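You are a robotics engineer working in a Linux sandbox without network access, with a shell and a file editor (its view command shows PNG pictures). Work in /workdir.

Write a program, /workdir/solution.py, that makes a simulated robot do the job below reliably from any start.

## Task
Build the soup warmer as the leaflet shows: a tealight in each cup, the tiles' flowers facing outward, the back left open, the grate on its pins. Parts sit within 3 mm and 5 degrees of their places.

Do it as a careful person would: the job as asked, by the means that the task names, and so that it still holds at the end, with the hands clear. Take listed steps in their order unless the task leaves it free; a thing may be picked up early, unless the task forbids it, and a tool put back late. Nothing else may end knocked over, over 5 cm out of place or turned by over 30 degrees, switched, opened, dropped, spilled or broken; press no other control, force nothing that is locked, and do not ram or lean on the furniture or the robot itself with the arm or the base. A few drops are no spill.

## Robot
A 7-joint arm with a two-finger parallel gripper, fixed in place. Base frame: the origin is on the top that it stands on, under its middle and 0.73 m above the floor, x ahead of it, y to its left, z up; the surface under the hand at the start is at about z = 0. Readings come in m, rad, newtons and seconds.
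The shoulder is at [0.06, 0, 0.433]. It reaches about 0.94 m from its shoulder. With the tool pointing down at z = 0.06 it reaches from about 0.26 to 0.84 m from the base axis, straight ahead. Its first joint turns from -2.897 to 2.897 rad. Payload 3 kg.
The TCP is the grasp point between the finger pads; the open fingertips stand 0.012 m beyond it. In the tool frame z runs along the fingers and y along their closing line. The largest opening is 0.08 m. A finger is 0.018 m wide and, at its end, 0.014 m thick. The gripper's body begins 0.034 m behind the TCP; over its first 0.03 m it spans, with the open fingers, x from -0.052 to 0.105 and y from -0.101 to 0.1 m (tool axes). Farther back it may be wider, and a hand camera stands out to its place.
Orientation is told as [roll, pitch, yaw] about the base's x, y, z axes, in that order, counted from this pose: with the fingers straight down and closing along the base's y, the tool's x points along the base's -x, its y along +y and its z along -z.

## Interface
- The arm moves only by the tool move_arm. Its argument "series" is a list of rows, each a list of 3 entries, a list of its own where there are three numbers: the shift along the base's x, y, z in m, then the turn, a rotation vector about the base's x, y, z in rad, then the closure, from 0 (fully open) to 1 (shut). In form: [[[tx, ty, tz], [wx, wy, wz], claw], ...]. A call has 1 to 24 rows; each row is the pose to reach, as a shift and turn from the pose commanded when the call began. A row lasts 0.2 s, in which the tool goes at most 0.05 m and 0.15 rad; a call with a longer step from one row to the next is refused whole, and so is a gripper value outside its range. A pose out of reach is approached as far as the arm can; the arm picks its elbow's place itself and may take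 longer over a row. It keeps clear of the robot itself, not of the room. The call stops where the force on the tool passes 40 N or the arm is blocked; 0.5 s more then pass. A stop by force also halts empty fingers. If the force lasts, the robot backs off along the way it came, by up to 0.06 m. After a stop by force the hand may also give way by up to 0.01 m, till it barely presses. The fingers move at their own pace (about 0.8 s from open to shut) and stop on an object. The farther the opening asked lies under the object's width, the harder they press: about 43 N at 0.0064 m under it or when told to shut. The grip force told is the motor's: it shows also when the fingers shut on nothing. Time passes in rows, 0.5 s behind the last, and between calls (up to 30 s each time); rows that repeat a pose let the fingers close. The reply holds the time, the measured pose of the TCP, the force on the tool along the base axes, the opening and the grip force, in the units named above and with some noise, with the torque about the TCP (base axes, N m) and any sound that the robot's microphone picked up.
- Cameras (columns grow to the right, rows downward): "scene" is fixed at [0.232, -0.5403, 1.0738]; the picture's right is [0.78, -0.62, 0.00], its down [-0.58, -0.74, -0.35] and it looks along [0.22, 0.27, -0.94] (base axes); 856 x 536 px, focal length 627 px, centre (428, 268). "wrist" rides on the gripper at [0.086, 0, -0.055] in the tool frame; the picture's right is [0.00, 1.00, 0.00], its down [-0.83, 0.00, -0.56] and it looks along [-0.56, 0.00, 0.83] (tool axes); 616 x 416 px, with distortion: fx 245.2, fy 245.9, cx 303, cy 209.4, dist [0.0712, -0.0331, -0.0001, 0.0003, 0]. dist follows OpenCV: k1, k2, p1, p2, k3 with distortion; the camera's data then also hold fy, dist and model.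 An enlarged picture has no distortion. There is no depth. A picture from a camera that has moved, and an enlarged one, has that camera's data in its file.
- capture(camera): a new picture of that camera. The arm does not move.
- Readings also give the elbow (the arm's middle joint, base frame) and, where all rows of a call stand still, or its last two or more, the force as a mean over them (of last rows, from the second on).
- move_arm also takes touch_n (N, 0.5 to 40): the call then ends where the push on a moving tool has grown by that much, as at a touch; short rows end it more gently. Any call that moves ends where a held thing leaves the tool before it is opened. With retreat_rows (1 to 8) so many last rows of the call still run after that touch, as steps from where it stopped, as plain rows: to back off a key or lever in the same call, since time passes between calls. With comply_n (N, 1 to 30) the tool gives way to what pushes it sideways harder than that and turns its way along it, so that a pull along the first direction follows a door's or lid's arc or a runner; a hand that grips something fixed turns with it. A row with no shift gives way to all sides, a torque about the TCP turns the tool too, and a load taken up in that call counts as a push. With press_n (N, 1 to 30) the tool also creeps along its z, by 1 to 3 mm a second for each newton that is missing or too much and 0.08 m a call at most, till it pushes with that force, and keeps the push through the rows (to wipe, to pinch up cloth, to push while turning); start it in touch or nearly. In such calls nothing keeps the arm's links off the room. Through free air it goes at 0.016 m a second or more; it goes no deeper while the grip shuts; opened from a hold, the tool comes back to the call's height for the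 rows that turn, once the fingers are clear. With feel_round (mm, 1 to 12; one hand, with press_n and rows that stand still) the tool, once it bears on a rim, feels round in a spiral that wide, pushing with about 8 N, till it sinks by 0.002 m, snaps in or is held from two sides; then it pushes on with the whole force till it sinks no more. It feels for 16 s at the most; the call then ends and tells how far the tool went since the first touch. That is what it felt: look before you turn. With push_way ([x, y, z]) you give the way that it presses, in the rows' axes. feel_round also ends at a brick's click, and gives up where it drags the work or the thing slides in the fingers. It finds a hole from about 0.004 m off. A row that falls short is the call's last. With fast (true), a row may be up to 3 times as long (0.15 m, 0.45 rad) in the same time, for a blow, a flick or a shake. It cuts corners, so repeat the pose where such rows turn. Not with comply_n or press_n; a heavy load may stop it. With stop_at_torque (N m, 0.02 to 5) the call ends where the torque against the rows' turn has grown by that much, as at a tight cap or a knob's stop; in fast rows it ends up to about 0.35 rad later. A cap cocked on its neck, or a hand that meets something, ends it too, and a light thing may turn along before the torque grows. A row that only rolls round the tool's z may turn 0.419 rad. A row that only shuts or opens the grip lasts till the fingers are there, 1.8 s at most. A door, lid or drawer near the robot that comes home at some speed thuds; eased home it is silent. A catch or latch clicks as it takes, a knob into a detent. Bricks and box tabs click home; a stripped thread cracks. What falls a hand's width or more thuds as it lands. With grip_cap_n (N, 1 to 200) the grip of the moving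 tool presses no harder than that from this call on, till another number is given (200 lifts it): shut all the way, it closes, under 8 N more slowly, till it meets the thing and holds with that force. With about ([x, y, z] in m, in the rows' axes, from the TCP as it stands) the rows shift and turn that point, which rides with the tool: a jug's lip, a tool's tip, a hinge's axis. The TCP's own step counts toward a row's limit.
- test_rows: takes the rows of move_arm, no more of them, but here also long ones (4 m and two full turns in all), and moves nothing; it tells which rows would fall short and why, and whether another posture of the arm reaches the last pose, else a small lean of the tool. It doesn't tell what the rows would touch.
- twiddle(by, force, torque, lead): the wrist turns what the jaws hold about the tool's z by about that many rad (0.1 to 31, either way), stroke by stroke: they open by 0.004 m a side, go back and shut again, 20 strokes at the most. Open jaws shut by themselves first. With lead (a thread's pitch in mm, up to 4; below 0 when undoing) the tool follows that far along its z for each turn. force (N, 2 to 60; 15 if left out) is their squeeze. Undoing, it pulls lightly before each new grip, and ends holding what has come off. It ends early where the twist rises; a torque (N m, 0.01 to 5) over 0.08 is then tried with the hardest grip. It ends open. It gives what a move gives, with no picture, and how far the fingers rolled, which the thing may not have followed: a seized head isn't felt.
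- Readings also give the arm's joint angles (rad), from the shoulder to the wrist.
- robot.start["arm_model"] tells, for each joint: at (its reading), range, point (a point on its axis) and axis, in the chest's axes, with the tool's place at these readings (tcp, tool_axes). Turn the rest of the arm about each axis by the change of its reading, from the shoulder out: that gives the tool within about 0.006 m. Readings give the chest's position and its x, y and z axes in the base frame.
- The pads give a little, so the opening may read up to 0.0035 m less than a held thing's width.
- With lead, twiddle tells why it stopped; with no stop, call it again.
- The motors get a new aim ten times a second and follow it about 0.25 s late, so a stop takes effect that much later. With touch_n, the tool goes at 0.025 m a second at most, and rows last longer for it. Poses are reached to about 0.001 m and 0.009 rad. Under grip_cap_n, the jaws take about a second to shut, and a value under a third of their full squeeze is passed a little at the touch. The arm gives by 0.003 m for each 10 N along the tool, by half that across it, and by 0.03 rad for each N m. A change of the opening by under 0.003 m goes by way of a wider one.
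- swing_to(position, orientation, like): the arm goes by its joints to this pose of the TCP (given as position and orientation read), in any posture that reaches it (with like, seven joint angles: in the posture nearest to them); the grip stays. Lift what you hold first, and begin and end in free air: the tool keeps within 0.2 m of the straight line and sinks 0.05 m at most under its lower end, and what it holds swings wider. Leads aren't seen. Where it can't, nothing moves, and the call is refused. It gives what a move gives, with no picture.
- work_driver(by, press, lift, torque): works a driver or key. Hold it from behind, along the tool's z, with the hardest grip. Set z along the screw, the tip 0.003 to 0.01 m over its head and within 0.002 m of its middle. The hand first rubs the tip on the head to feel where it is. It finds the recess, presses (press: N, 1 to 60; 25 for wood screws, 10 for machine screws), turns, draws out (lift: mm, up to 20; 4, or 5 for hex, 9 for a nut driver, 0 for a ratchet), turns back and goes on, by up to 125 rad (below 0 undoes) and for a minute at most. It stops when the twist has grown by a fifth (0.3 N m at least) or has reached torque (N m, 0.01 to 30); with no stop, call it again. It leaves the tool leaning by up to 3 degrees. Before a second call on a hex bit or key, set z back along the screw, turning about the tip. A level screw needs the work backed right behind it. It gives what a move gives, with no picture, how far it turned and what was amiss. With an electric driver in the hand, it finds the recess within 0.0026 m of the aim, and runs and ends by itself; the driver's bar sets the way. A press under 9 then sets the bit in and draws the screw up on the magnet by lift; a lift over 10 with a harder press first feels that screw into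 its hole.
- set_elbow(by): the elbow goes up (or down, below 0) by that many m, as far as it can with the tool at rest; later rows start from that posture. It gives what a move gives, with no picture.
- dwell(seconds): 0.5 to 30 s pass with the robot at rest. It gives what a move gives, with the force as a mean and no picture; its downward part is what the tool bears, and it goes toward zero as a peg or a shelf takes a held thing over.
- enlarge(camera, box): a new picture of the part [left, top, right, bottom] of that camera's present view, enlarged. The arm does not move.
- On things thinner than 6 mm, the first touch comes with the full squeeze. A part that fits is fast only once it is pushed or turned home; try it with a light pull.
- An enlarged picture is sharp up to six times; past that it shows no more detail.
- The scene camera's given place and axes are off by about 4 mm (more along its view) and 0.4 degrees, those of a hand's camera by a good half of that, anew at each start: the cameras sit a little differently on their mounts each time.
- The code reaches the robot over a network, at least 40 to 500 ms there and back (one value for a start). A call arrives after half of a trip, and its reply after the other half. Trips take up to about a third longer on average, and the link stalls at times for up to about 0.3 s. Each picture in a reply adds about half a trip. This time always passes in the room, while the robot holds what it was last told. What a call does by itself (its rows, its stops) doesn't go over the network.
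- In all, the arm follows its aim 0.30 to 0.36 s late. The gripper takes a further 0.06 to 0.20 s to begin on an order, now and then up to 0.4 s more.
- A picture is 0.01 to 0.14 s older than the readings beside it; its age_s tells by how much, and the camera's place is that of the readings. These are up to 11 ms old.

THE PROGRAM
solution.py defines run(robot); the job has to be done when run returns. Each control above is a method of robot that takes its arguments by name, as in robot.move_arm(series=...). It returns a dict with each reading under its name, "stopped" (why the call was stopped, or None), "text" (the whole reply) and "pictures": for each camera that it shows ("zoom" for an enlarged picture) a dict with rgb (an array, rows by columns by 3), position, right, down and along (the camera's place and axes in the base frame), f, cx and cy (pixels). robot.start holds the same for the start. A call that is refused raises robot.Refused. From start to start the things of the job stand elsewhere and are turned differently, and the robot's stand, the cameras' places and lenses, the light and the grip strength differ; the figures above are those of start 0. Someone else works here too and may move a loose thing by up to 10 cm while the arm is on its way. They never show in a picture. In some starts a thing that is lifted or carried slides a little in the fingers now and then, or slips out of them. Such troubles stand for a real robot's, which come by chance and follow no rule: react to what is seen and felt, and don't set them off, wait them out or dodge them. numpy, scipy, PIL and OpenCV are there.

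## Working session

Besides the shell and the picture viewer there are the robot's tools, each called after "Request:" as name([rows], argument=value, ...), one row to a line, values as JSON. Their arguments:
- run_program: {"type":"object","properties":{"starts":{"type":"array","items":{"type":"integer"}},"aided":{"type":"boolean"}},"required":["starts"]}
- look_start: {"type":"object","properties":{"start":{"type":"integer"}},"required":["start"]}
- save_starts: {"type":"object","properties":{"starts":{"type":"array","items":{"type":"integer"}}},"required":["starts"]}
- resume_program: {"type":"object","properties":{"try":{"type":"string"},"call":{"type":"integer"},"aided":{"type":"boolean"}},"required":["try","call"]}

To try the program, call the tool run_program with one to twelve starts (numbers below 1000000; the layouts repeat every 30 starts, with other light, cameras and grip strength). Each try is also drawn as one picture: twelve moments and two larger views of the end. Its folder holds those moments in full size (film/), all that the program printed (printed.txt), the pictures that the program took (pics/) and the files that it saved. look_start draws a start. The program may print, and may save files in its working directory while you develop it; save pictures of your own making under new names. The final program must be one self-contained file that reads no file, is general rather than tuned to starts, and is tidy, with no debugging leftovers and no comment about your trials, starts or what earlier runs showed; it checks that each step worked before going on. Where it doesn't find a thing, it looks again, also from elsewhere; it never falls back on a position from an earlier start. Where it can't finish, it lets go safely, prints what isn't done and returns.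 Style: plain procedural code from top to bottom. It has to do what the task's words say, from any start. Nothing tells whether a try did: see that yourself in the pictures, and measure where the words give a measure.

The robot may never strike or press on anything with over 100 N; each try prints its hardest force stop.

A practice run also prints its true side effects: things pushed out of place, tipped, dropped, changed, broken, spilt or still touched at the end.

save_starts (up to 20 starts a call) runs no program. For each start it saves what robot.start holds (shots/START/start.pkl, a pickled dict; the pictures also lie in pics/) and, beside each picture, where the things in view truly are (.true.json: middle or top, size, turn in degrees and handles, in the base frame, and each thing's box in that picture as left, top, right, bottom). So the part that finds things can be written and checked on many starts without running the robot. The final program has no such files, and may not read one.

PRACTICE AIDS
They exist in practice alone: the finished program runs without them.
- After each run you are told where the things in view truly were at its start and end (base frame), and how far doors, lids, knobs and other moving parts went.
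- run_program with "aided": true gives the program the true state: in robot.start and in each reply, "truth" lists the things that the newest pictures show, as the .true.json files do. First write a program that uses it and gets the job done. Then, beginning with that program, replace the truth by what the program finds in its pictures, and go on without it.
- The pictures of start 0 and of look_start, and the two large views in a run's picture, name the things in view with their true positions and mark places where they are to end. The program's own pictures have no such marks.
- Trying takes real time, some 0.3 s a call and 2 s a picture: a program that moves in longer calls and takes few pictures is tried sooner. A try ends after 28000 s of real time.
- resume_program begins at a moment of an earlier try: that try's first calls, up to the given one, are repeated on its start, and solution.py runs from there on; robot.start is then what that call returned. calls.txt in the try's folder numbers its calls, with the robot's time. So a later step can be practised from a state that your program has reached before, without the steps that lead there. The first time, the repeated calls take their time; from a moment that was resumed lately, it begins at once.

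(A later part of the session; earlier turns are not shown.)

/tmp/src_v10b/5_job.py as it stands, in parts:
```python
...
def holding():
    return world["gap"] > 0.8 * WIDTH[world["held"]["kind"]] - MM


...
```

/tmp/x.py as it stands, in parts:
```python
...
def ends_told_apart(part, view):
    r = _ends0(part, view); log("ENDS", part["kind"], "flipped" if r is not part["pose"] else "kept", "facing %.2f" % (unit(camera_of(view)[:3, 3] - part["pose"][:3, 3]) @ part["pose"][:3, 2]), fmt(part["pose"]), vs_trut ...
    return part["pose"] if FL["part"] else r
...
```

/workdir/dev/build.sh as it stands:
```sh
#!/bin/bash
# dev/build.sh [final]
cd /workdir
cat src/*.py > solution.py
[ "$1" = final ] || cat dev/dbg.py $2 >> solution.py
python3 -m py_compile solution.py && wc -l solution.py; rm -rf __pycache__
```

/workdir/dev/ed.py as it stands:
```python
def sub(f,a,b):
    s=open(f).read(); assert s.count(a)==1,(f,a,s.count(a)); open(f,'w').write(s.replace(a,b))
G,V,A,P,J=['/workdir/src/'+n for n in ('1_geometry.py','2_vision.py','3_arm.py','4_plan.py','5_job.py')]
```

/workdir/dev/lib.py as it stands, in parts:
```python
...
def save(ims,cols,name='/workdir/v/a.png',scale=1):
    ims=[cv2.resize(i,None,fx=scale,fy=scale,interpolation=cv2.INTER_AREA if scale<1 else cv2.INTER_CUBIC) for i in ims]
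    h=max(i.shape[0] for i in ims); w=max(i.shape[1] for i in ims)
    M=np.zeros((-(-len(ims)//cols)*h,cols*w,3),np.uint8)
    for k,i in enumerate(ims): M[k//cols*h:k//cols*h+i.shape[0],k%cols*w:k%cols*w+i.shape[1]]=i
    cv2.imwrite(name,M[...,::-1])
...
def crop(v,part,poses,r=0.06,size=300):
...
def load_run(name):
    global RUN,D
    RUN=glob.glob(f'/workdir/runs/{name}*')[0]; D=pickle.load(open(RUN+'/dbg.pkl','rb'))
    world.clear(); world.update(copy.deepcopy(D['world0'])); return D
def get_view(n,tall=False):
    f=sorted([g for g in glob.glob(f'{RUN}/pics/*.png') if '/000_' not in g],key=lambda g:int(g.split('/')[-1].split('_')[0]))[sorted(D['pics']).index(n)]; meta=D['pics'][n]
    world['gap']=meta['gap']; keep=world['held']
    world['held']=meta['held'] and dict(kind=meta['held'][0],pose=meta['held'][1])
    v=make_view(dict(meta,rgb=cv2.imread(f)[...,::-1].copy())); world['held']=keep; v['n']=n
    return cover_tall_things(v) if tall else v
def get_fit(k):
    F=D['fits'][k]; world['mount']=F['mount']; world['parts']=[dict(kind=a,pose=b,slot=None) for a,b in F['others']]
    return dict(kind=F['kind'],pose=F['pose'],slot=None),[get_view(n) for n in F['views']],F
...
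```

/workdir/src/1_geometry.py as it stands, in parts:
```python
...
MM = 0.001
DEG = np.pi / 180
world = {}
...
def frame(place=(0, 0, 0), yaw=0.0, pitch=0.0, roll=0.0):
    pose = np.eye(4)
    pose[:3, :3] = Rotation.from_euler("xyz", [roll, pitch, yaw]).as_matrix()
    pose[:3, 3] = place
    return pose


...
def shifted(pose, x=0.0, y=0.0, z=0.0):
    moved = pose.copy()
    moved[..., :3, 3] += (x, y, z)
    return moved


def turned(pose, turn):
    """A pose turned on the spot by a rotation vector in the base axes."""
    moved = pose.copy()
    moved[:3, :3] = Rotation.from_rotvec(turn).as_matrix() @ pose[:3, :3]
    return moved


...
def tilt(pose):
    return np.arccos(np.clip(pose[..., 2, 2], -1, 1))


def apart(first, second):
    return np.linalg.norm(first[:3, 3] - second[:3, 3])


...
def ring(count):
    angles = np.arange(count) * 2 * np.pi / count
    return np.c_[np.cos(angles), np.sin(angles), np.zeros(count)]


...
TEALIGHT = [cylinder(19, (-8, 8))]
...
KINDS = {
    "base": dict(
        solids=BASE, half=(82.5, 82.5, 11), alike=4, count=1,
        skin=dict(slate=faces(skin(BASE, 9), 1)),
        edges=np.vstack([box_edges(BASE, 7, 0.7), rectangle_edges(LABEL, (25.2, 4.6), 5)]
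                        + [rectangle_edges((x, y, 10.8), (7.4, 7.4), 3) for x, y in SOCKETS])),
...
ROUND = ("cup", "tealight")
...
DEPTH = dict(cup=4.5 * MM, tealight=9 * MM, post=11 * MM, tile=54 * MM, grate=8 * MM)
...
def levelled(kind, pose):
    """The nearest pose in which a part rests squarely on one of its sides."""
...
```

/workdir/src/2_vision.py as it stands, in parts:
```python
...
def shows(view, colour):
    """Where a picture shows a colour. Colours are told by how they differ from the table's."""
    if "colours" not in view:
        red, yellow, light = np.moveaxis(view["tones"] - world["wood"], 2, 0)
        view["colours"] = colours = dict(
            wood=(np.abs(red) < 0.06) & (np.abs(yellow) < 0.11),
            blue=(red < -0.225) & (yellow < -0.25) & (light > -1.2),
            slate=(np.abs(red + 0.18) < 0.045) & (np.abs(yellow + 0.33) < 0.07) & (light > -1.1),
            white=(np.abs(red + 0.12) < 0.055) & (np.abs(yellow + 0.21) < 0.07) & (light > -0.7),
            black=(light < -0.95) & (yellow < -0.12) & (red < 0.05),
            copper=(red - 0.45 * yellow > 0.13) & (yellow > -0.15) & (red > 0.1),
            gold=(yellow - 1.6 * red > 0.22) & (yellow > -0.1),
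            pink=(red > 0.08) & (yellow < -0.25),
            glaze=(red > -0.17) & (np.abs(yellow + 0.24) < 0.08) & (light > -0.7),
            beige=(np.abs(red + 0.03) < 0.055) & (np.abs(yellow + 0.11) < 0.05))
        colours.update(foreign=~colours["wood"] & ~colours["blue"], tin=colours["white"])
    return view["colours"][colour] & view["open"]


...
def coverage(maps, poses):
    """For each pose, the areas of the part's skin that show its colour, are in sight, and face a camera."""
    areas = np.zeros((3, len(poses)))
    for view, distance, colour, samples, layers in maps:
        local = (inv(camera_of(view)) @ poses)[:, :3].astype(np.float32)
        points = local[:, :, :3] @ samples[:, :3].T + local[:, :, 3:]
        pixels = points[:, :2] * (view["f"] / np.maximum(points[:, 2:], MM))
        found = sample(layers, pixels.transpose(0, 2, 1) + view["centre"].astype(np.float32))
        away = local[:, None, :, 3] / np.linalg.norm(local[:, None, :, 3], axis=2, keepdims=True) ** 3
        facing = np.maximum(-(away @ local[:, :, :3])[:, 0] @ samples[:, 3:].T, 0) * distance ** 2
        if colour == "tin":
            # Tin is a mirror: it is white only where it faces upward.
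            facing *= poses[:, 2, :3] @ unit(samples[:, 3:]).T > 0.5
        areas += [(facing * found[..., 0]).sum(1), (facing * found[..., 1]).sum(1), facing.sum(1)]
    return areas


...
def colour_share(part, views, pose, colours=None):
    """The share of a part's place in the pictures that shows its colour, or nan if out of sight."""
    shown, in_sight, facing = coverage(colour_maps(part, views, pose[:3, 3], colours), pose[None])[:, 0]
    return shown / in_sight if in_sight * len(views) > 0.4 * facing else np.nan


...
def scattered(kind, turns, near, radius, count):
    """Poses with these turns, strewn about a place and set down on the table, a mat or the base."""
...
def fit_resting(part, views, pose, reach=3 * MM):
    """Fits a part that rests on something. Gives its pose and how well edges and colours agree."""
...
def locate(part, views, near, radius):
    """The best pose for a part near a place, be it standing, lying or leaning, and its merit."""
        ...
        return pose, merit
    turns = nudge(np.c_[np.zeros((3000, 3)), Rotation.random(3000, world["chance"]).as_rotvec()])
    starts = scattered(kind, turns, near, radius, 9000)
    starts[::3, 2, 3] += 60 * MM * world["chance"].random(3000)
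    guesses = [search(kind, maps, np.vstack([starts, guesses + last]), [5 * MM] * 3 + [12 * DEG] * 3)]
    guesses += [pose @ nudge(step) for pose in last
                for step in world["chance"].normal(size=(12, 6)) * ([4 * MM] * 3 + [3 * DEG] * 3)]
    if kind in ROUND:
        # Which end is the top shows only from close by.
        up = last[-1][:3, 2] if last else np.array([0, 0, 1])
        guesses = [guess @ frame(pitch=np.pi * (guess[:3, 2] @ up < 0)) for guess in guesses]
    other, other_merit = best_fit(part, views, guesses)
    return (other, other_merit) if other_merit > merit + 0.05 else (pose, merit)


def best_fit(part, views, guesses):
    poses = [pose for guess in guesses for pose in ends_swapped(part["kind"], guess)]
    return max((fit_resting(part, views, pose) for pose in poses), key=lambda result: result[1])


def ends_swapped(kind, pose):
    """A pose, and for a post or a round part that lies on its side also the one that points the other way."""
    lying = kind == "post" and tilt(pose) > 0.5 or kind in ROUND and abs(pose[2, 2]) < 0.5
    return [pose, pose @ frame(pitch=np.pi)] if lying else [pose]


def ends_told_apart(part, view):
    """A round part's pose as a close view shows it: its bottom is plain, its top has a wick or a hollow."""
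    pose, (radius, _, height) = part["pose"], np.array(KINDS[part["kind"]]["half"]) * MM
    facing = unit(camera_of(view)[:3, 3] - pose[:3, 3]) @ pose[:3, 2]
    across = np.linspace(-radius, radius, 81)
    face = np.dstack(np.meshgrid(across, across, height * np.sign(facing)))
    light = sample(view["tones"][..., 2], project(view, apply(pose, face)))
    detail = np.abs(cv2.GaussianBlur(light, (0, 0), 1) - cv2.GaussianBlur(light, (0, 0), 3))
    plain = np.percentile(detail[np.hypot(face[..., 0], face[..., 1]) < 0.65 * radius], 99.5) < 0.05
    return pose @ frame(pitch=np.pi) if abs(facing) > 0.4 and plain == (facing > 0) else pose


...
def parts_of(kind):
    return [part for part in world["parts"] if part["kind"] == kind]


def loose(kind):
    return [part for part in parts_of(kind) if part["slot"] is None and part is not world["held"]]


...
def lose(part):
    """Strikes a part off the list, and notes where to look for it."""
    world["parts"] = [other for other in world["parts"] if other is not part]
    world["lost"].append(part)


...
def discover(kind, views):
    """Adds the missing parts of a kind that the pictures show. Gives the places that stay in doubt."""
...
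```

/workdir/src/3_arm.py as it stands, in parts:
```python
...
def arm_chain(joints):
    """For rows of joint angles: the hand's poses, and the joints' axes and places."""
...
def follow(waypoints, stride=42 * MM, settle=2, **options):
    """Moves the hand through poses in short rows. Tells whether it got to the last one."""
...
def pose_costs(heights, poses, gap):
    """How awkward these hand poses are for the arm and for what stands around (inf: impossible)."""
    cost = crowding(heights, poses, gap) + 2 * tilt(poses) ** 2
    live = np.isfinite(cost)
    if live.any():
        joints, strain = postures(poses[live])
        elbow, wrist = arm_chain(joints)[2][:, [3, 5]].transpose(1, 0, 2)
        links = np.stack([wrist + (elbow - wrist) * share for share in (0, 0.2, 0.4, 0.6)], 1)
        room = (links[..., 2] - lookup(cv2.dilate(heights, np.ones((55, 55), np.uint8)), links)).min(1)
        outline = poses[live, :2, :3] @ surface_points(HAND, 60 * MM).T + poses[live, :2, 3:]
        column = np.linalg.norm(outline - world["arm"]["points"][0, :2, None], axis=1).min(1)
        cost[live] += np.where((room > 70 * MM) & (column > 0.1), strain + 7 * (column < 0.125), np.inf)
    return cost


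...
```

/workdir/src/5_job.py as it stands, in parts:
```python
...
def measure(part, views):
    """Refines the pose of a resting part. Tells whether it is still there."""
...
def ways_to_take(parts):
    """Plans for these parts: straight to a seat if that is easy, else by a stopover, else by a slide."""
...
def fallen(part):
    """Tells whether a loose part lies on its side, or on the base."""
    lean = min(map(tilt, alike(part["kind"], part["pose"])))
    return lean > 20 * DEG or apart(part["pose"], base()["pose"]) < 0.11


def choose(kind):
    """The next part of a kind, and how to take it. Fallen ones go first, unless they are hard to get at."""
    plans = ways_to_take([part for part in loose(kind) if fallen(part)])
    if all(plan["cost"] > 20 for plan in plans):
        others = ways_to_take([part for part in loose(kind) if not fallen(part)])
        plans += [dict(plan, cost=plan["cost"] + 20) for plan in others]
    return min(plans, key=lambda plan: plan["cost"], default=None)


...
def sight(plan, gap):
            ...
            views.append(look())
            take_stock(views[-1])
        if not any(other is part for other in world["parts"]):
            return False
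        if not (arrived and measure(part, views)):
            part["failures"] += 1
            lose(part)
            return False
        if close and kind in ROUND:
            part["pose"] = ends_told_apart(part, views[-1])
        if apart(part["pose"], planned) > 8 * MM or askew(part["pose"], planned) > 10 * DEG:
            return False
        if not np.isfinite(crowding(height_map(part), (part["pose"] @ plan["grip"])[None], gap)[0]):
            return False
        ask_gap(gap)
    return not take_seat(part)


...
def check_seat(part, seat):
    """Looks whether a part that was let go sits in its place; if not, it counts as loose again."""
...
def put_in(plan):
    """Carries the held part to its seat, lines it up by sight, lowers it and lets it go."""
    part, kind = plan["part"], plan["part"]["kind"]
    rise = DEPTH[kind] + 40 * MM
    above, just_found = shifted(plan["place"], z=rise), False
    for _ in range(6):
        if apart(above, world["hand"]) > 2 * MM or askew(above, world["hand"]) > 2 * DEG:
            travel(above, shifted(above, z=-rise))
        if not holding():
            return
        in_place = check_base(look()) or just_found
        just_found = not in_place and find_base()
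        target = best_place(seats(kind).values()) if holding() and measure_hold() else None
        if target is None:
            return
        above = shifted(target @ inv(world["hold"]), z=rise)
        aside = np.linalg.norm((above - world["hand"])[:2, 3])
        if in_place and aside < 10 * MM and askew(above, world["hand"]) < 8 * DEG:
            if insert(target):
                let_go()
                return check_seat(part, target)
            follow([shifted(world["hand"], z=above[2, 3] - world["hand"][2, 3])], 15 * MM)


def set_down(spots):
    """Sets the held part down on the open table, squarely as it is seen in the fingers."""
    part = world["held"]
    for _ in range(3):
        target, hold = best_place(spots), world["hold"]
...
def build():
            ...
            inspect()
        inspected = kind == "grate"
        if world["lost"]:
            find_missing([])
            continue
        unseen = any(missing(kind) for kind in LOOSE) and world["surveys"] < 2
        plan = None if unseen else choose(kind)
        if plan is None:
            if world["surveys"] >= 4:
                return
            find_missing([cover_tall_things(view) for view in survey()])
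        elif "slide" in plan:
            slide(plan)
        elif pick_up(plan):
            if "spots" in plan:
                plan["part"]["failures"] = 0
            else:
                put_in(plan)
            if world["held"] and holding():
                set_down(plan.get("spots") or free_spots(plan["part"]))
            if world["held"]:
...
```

```bash
cd /workdir && python3 - <<'E'
exec(open('/workdir/dev/ed.py').read())
sub(A, '''        elbow, wrist = arm_chain(joints)[2][:, [3, 5]].transpose(1, 0, 2)
        links = np.stack([wrist + (elbow - wrist) * share for share in (0, 0.2, 0.4, 0.6)], 1)
''', '''        _, axes, points = arm_chain(joints)
        elbow, wrist, bulge = points[:, 3], points[:, 5], points[:, 5] + 80 * MM * axes[:, 5]
        links = np.stack([bulge] + [wrist + (elbow - wrist) * share for share in (0, 0.2, 0.4, 0.6)], 1)
''')
sub(V, '''in ends_swapped(part["kind"], guess)]''', '''in variants(part["kind"], guess)]''')
sub(V, '''def ends_swapped(kind, pose):
    """A pose, and for a post or a round part that lies on its side also the one that points the other way."""
''', '''def variants(kind, pose):
    """A pose and its look-alikes: a lying part may point either way, and a tealight may rest on its wick."""
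    if kind == "tealight" and tilt(pose) > 177 * DEG:
        return [pose] + [shifted(turned(pose, 14 * DEG * way), z=4 * MM) for way in ring(8)]
''')
sub(V, '''def ends_told_apart(part, view):
    """A round part's pose as a close view shows it: its bottom is plain, its top has a wick or a hollow."""
    pose, (radius, _, height) = part["pose"], np.array(KINDS[part["kind"]]["half"]) * MM
''', '''def ends_told_apart(tealight, view):
    """A tealight's pose as a close view shows it: its bottom is plain, its top has a wick."""
    pose, (radius, _, height) = tealight["pose"], TEALIGHT[0][1]
''')
sub(J, '''        if close and kind in ROUND:
''', '''        if close and kind == "tealight":
''')
sub(J, '''    """Carries the held part to its seat, lines it up by sight, lowers it and lets it go."""
    part, kind = plan["part"], plan["part"]["kind"]
''', '''    """Carries the held part to its seat, lines it up by sight, lowers it and lets it go."""
    part, kind, jams = plan["part"], plan["part"]["kind"], 0
''')
sub(J, '''                return check_seat(part, target)
            follow([shifted(world["hand"], z=above[2, 3] - world["hand"][2, 3])], 15 * MM)
''', '''                return check_seat(part, target)
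            jams += holding() and part["pose"][2, 3] - target[2, 3] < DEPTH[kind] + MM
            follow([shifted(world["hand"], z=above[2, 3] - world["hand"][2, 3])], 15 * MM)
            if kind == "tealight" and jams == 3:
                # A cup looks the same from both ends, but upside down it takes no tealight.
                cup = min(parts_of("cup"), key=lambda cup: apart(cup["pose"], target))
                return cup.update(slot=None, pose=cup["pose"] @ frame(pitch=np.pi))
''')
sub(J, '''    plans = ways_to_take([part for part in loose(kind) if fallen(part)])
    if all(plan["cost"] > 20 for plan in plans):
        others = ways_to_take([part for part in loose(kind) if not fallen(part)])
''', '''    parts = [part for part in loose(kind) if part["failures"] < 10]
    plans = ways_to_take([part for part in parts if fallen(part)])
    if all(plan["cost"] > 20 for plan in plans):
        others = ways_to_take([part for part in parts if not fallen(part)])
''')
E
grep -h -B3 'INSERT False' runs/02[0-9]_*/log.txt | grep -E 'tealight' | cut -c1-120 | head
cat > /tmp/p.py <<'E'
exec(open('/workdir/dev/lib.py').read())
D=load_run('032_start241'); world['chance']=np.random.default_rng(0); world['mount']=D['fits'][-1]['mount']
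ims=[]; skin0=dict(KINDS['tealight']['skin'])
for n in (145,186):
    st=[s for s in D['states'] if s[0]=='discover' and s[1]==n and s[2]=='tealight'][0]
    V=[get_view(k,True) for k in st[3]]
    for name,sk in (('tin',skin0),('plain',dict(white=skin0['white']))):
        KINDS['tealight']['skin']=sk
        world['parts']=list(st[4]); world['lost']=[]; t=time.process_time()
        d=discover('tealight',V); new=[q for q in world['parts'] if not any(q is o for o in st[4])]
        print(n,name,[(q['pose'][:3,3]*1000,round(tilt(q['pose'])/DEG),round(fit_resting(q,V,q['pose'])[1],2),round(colour_share(q,V,q['pose']),2)) for q in new],np.array(d)*1000,round(time.process_time()-t,1))
        if name=='tin':
            for q in new: ims+=[crop(v,q,[q['pose']],0.06,300) for v in V]
            q=dict(kind='tealight'); world['parts']=list(st[4]); p,m=locate(q,V,np.array([.395,-.37]),0.036); print('  true',p[:3,3]*1000,p[:3,2],m)
KINDS['tealight']['skin']=skin0
D=load_run('032_start249')
k=min(i for i,F in enumerate(D['fits']) if F['n']==140 and F['kind'] in ROUND and abs(F['pose'][2,2]+1)<.01)
part,V,F=get_fit(k); world['parts'].append(part); world['chance']=np.random.default_rng(0)
exec(open('/workdir/src/5_job.py').read())
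print(measure(part,V),part['pose'][:3,3]*1000,tilt(part['pose'])/DEG,fit_resting(part,V,part['pose'])[1]); ims.append(crop(V[0],part,[part['pose']],0.04,300))
save(ims,5)
E
python3 /tmp/p.py
```

```text
 78 HOLD#69 tealight True 0.93 [ 0.78  0.15 -0.39] [-0.03  0.68 -0.  ] E(0.1 -0.3 0.4 y0 t1)
 88 HOLD#38 tealight True 0.95 [ 0.26 -0.02 -0.3 ] [ 0.09 -0.6   0.  ] E(-0.2 -0.3 0.2 y0 t0)
 99 HOLD#42 tealight True 0.98 [ 0.98  0.01 -0.06] [ 0.03  0.65 -0.  ] 
 67 HOLD#34 tealight True 0.93 [ 0.2   0.21 -0.03] [ 0.06  1.2  -0.01] 
 77 HOLD#54 tealight True 0.95 [ 0.3  -0.15 -0.15] [-0.04 -0.08  0.  ] 
145 tin [(array([ 814.4, -382.7,   15.1]), 25, np.float64(1.52), np.float64(0.7))] [[ 398. -374.]] 1.9
  true [ 392.1 -369.9   21.5] [ 1.  -0.1 -0.2] 1.1333333333333333
145 plain [(array([ 751.1, -445.5,   14.3]), 24, np.float64(1.44), np.float64(0.62))] [[ 398. -374.]
 [ 812. -390.]] 1.1
186 tin [(array([ 798. , -390.3,   19.1]), 24, np.float64(1.59), np.float64(0.7))] [[ 400. -374.]] 1.3
  true [ 392.4 -369.6   20.6] [ 1.  -0.1 -0.2] 1.1375
186 plain [(array([ 779.2, -388.5,   28.1]), 26, np.float64(1.56), np.float64(0.7))] [[ 400. -374.]
 [ 812. -390.]
 [ 758. -440.]] 1.5
False [ 410.  -360.8    8.1] 180.0 0.9851443633338914
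```

View /workdir/v/a.png

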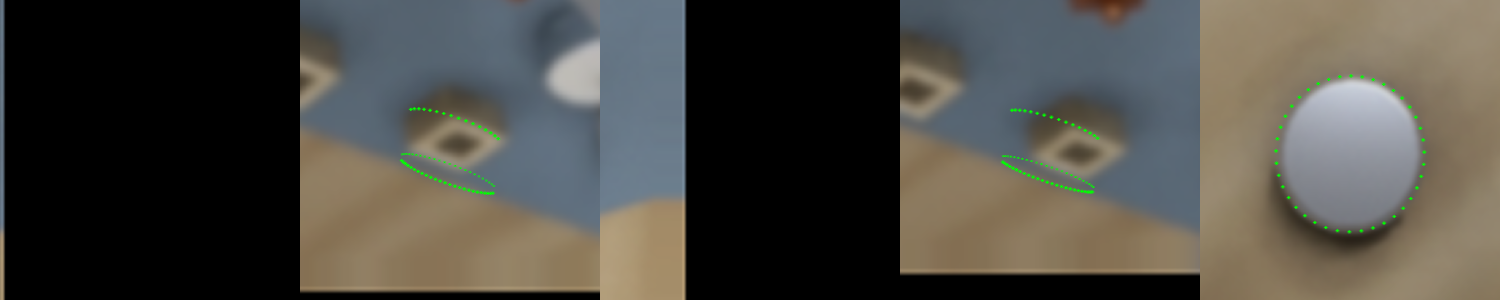

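```bash
cd /workdir && cat > /tmp/p.py <<'E'
exec(open('/workdir/dev/lib.py').read())
D=load_run('032_start241'); world['chance']=np.random.default_rng(0); world['mount']=D['fits'][-1]['mount']
ims=[]
for n in (145,186):
    st=[s for s in D['states'] if s[0]=='discover' and s[1]==n and s[2]=='tealight'][0]
    V=[get_view(k,True) for k in st[3]]; world['parts']=list(st[4]); q=dict(kind='tealight')
    p,m=fit_resting(q,V,frame((.395,-.37,.019),yaw=-3*DEG,pitch=np.pi/2)); print(p[:3,3]*1000,p[:3,2]*100,m,colour_share(q,V,p))
    ims+=[crop(v,q,[p],0.04,300) for v in V][:2*(n==145)]
D=load_run('032_start249')
for n in (119,140,155):
    k=[i for i,F in enumerate(D['fits']) if F['n']==n and F['kind'] in ROUND and abs(F['pose'][2,3]-.008)<.001 and abs(F['pose'][0,3]-.41)<.003][0]
    part,V,F=get_fit(k); world['parts'].append(part); print([ (t['centre'],t['yaw'],t['tilt']) for t in D['tr'][n] if t['tilt']>100])
    R=[fit_resting(part,V,p) for p in variants('tealight',frame((.410,-.3605,.008),pitch=np.pi))]
    print([(round(m,2),round(colour_share(part,V,p),2)) for p,m in R]); p=max(R,key=lambda r:r[1])[0]; print(p[:3,3]*1000,p[:3,2]*100)
    ims+=[crop(v,part,[p],0.03,300) for v in V]
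save(ims,6)
E
python3 /tmp/p.py
```

```text
[ 395.5 -370.5   19. ] [99.8 -5.7 -0.1] 1.5958671780024674 0.6311612956495262
[ 395.8 -370.3   19. ] [99.9 -3.9  0.2] 1.5561235453699882 0.6684830959317861
[]
[(np.float64(1.5), np.float64(0.9)), (np.float64(1.58), np.float64(0.89)), (np.float64(1.62), np.float64(0.9)), (np.float64(1.29), np.float64(0.91)), (np.float64(1.35), np.float64(0.85)), (np.float64(1.4), np.float64(0.87)), (np.float64(1.41), np.float64(0.89)), (np.float64(1.32), np.float64(0.87)), (np.float64(1.53), np.float64(0.87))]
[ 410.  -360.5    6.7] [ -2.9   4.6 -99.8]
[]
[(np.float64(1.03), np.float64(0.38)), (np.float64(0.64), np.float64(0.38)), (np.float64(0.64), np.float64(0.37)), (np.float64(0.71), np.float64(0.37)), (np.float64(0.66), np.float64(0.39)), (np.float64(0.71), np.float64(0.38)), (np.float64(0.91), np.float64(0.36)), (np.float64(0.85), np.float64(0.36)), (np.float64(0.68), np.float64(0.37))]
[ 410.3 -361.5    8. ] [  -0.    0. -100.]
[]
[(np.float64(1.06), np.float64(0.41)), (np.float64(0.66), np.float64(0.4)), (np.float64(0.65), np.float64(0.4)), (np.float64(0.77), np.float64(0.38)), (np.float64(0.66), np.float64(0.41)), (np.float64(0.76), np.float64(0.39)), (np.float64(0.89), np.float64(0.38)), (np.float64(0.9), np.float64(0.39)), (np.float64(0.7), np.float64(0.38))]
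[ 410.7 -360.1    8. ] [  -0.    0. -100.]
```

View /workdir/v/a.png

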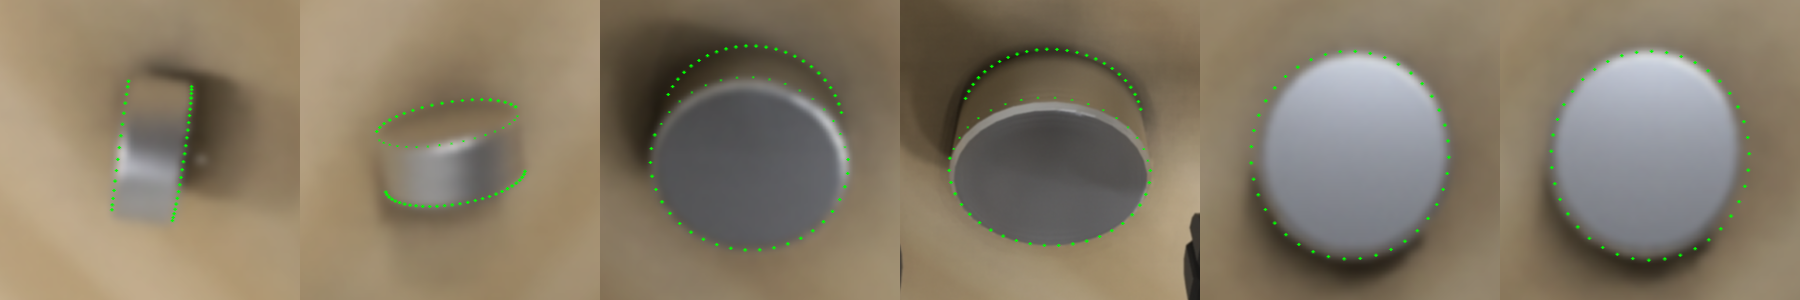

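```bash
cd /workdir && python3 - <<'E'
exec(open('/workdir/dev/ed.py').read())
sub(V, '''in variants(part["kind"], guess)]''', '''in ends_swapped(part["kind"], guess)]''')
sub(V, '''def variants(kind, pose):
    """A pose and its look-alikes: a lying part may point either way, and a tealight may rest on its wick."""
    if kind == "tealight" and tilt(pose) > 177 * DEG:
        return [pose] + [shifted(turned(pose, 14 * DEG * way), z=4 * MM) for way in ring(8)]
''', '''def ends_swapped(kind, pose):
    """A pose, and for a post or a round part that lies on its side also the one that points the other way."""
''')
sub(V, '''tin=colours["white"])''', '''tin=colours["white"] | colours["slate"])''')
sub(V, '''it is white only where it faces upward''', '''it is grey only where it faces upward''')
sub(V, '''        # Which end is the top shows only from close by.
''', '''        guesses += list(scattered(kind, [levelled(kind, guesses[0])], guesses[0][:2, 3], 5 * MM, 6))
        # Which end is the top does not show from afar.
''')
sub(J, '''            if world["surveys"] >= 4:
                return
''', '''            if world["surveys"] >= 4:
                return
            for part in [] if unseen else loose(kind):
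                lose(part)
''')
E
cat > /tmp/p.py <<'E'
exec(open('/workdir/dev/lib.py').read())
D=load_run('032_start241'); world['chance']=np.random.default_rng(0); world['mount']=D['fits'][-1]['mount']
for n in (145,186)*2:
    st=[s for s in D['states'] if s[0]=='discover' and s[1]==n and s[2]=='tealight'][0]
    V=[get_view(k,True) for k in st[3]]; world['parts']=list(st[4]); world['lost']=[]
    d=discover('tealight',V); new=[q for q in world['parts'] if not any(q is o for o in st[4])]
    print(n,[(q['pose'][:3,3]*1000,q['pose'][:3,2]*100,round(fit_resting(q,V,q['pose'])[1],2)) for q in new],np.array(d)*1000)
D=load_run('032_start249'); world['chance']=np.random.default_rng(0)
for n in (140,155,170):
    k=[i for i,F in enumerate(D['fits']) if F['n']==n and F['kind'] in ROUND and abs(F['pose'][2,3]-.008)<.001 and abs(F['pose'][0,3]-.41)<.003][0]
    part,V,F=get_fit(k); world['parts'].append(part)
    print(measure(part,V),part['pose'][:3,3]*1000,tilt(part['pose'])/DEG,fit_resting(part,V,part['pose'])[1],colour_share(part,V,part['pose']))
E
python3 /tmp/p.py; awk 'length>110 {print FILENAME": "FNR": "length}' src/*.py
```

```text
145 [(array([ 395.5, -370.6,   19. ]), array([99.8, -6.1, -0.1]), np.float64(1.69))] []
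186 [(array([ 395.8, -370.4,   19. ]), array([99.9, -3.9,  0.2]), np.float64(1.64))] []
145 [(array([ 395.5, -370.6,   19. ]), array([99.8, -5.9, -0.1]), np.float64(1.69))] []
186 [(array([ 395.8, -370.3,   19. ]), array([99.9, -3.8,  0.2]), np.float64(1.65))] []
True [ 410.4 -361.3    8. ] 179.98140015920177 1.4 0.9202398732304575
True [ 410.7 -360.2    8. ] 179.97827052053623 1.5 0.9141767251376918
True [ 410.8 -360.4    8. ] 179.98641370767268 1.45 0.913173754089073
```

```bash
cd /workdir && dev/build.sh final && rm -rf /tmp/src_v14 && cp -r src /tmp/src_v14 && rm -rf runs/032_start240/pics/[0-9][0-9][0-9][0-9]_*
```

```text
1831 solution.py
```

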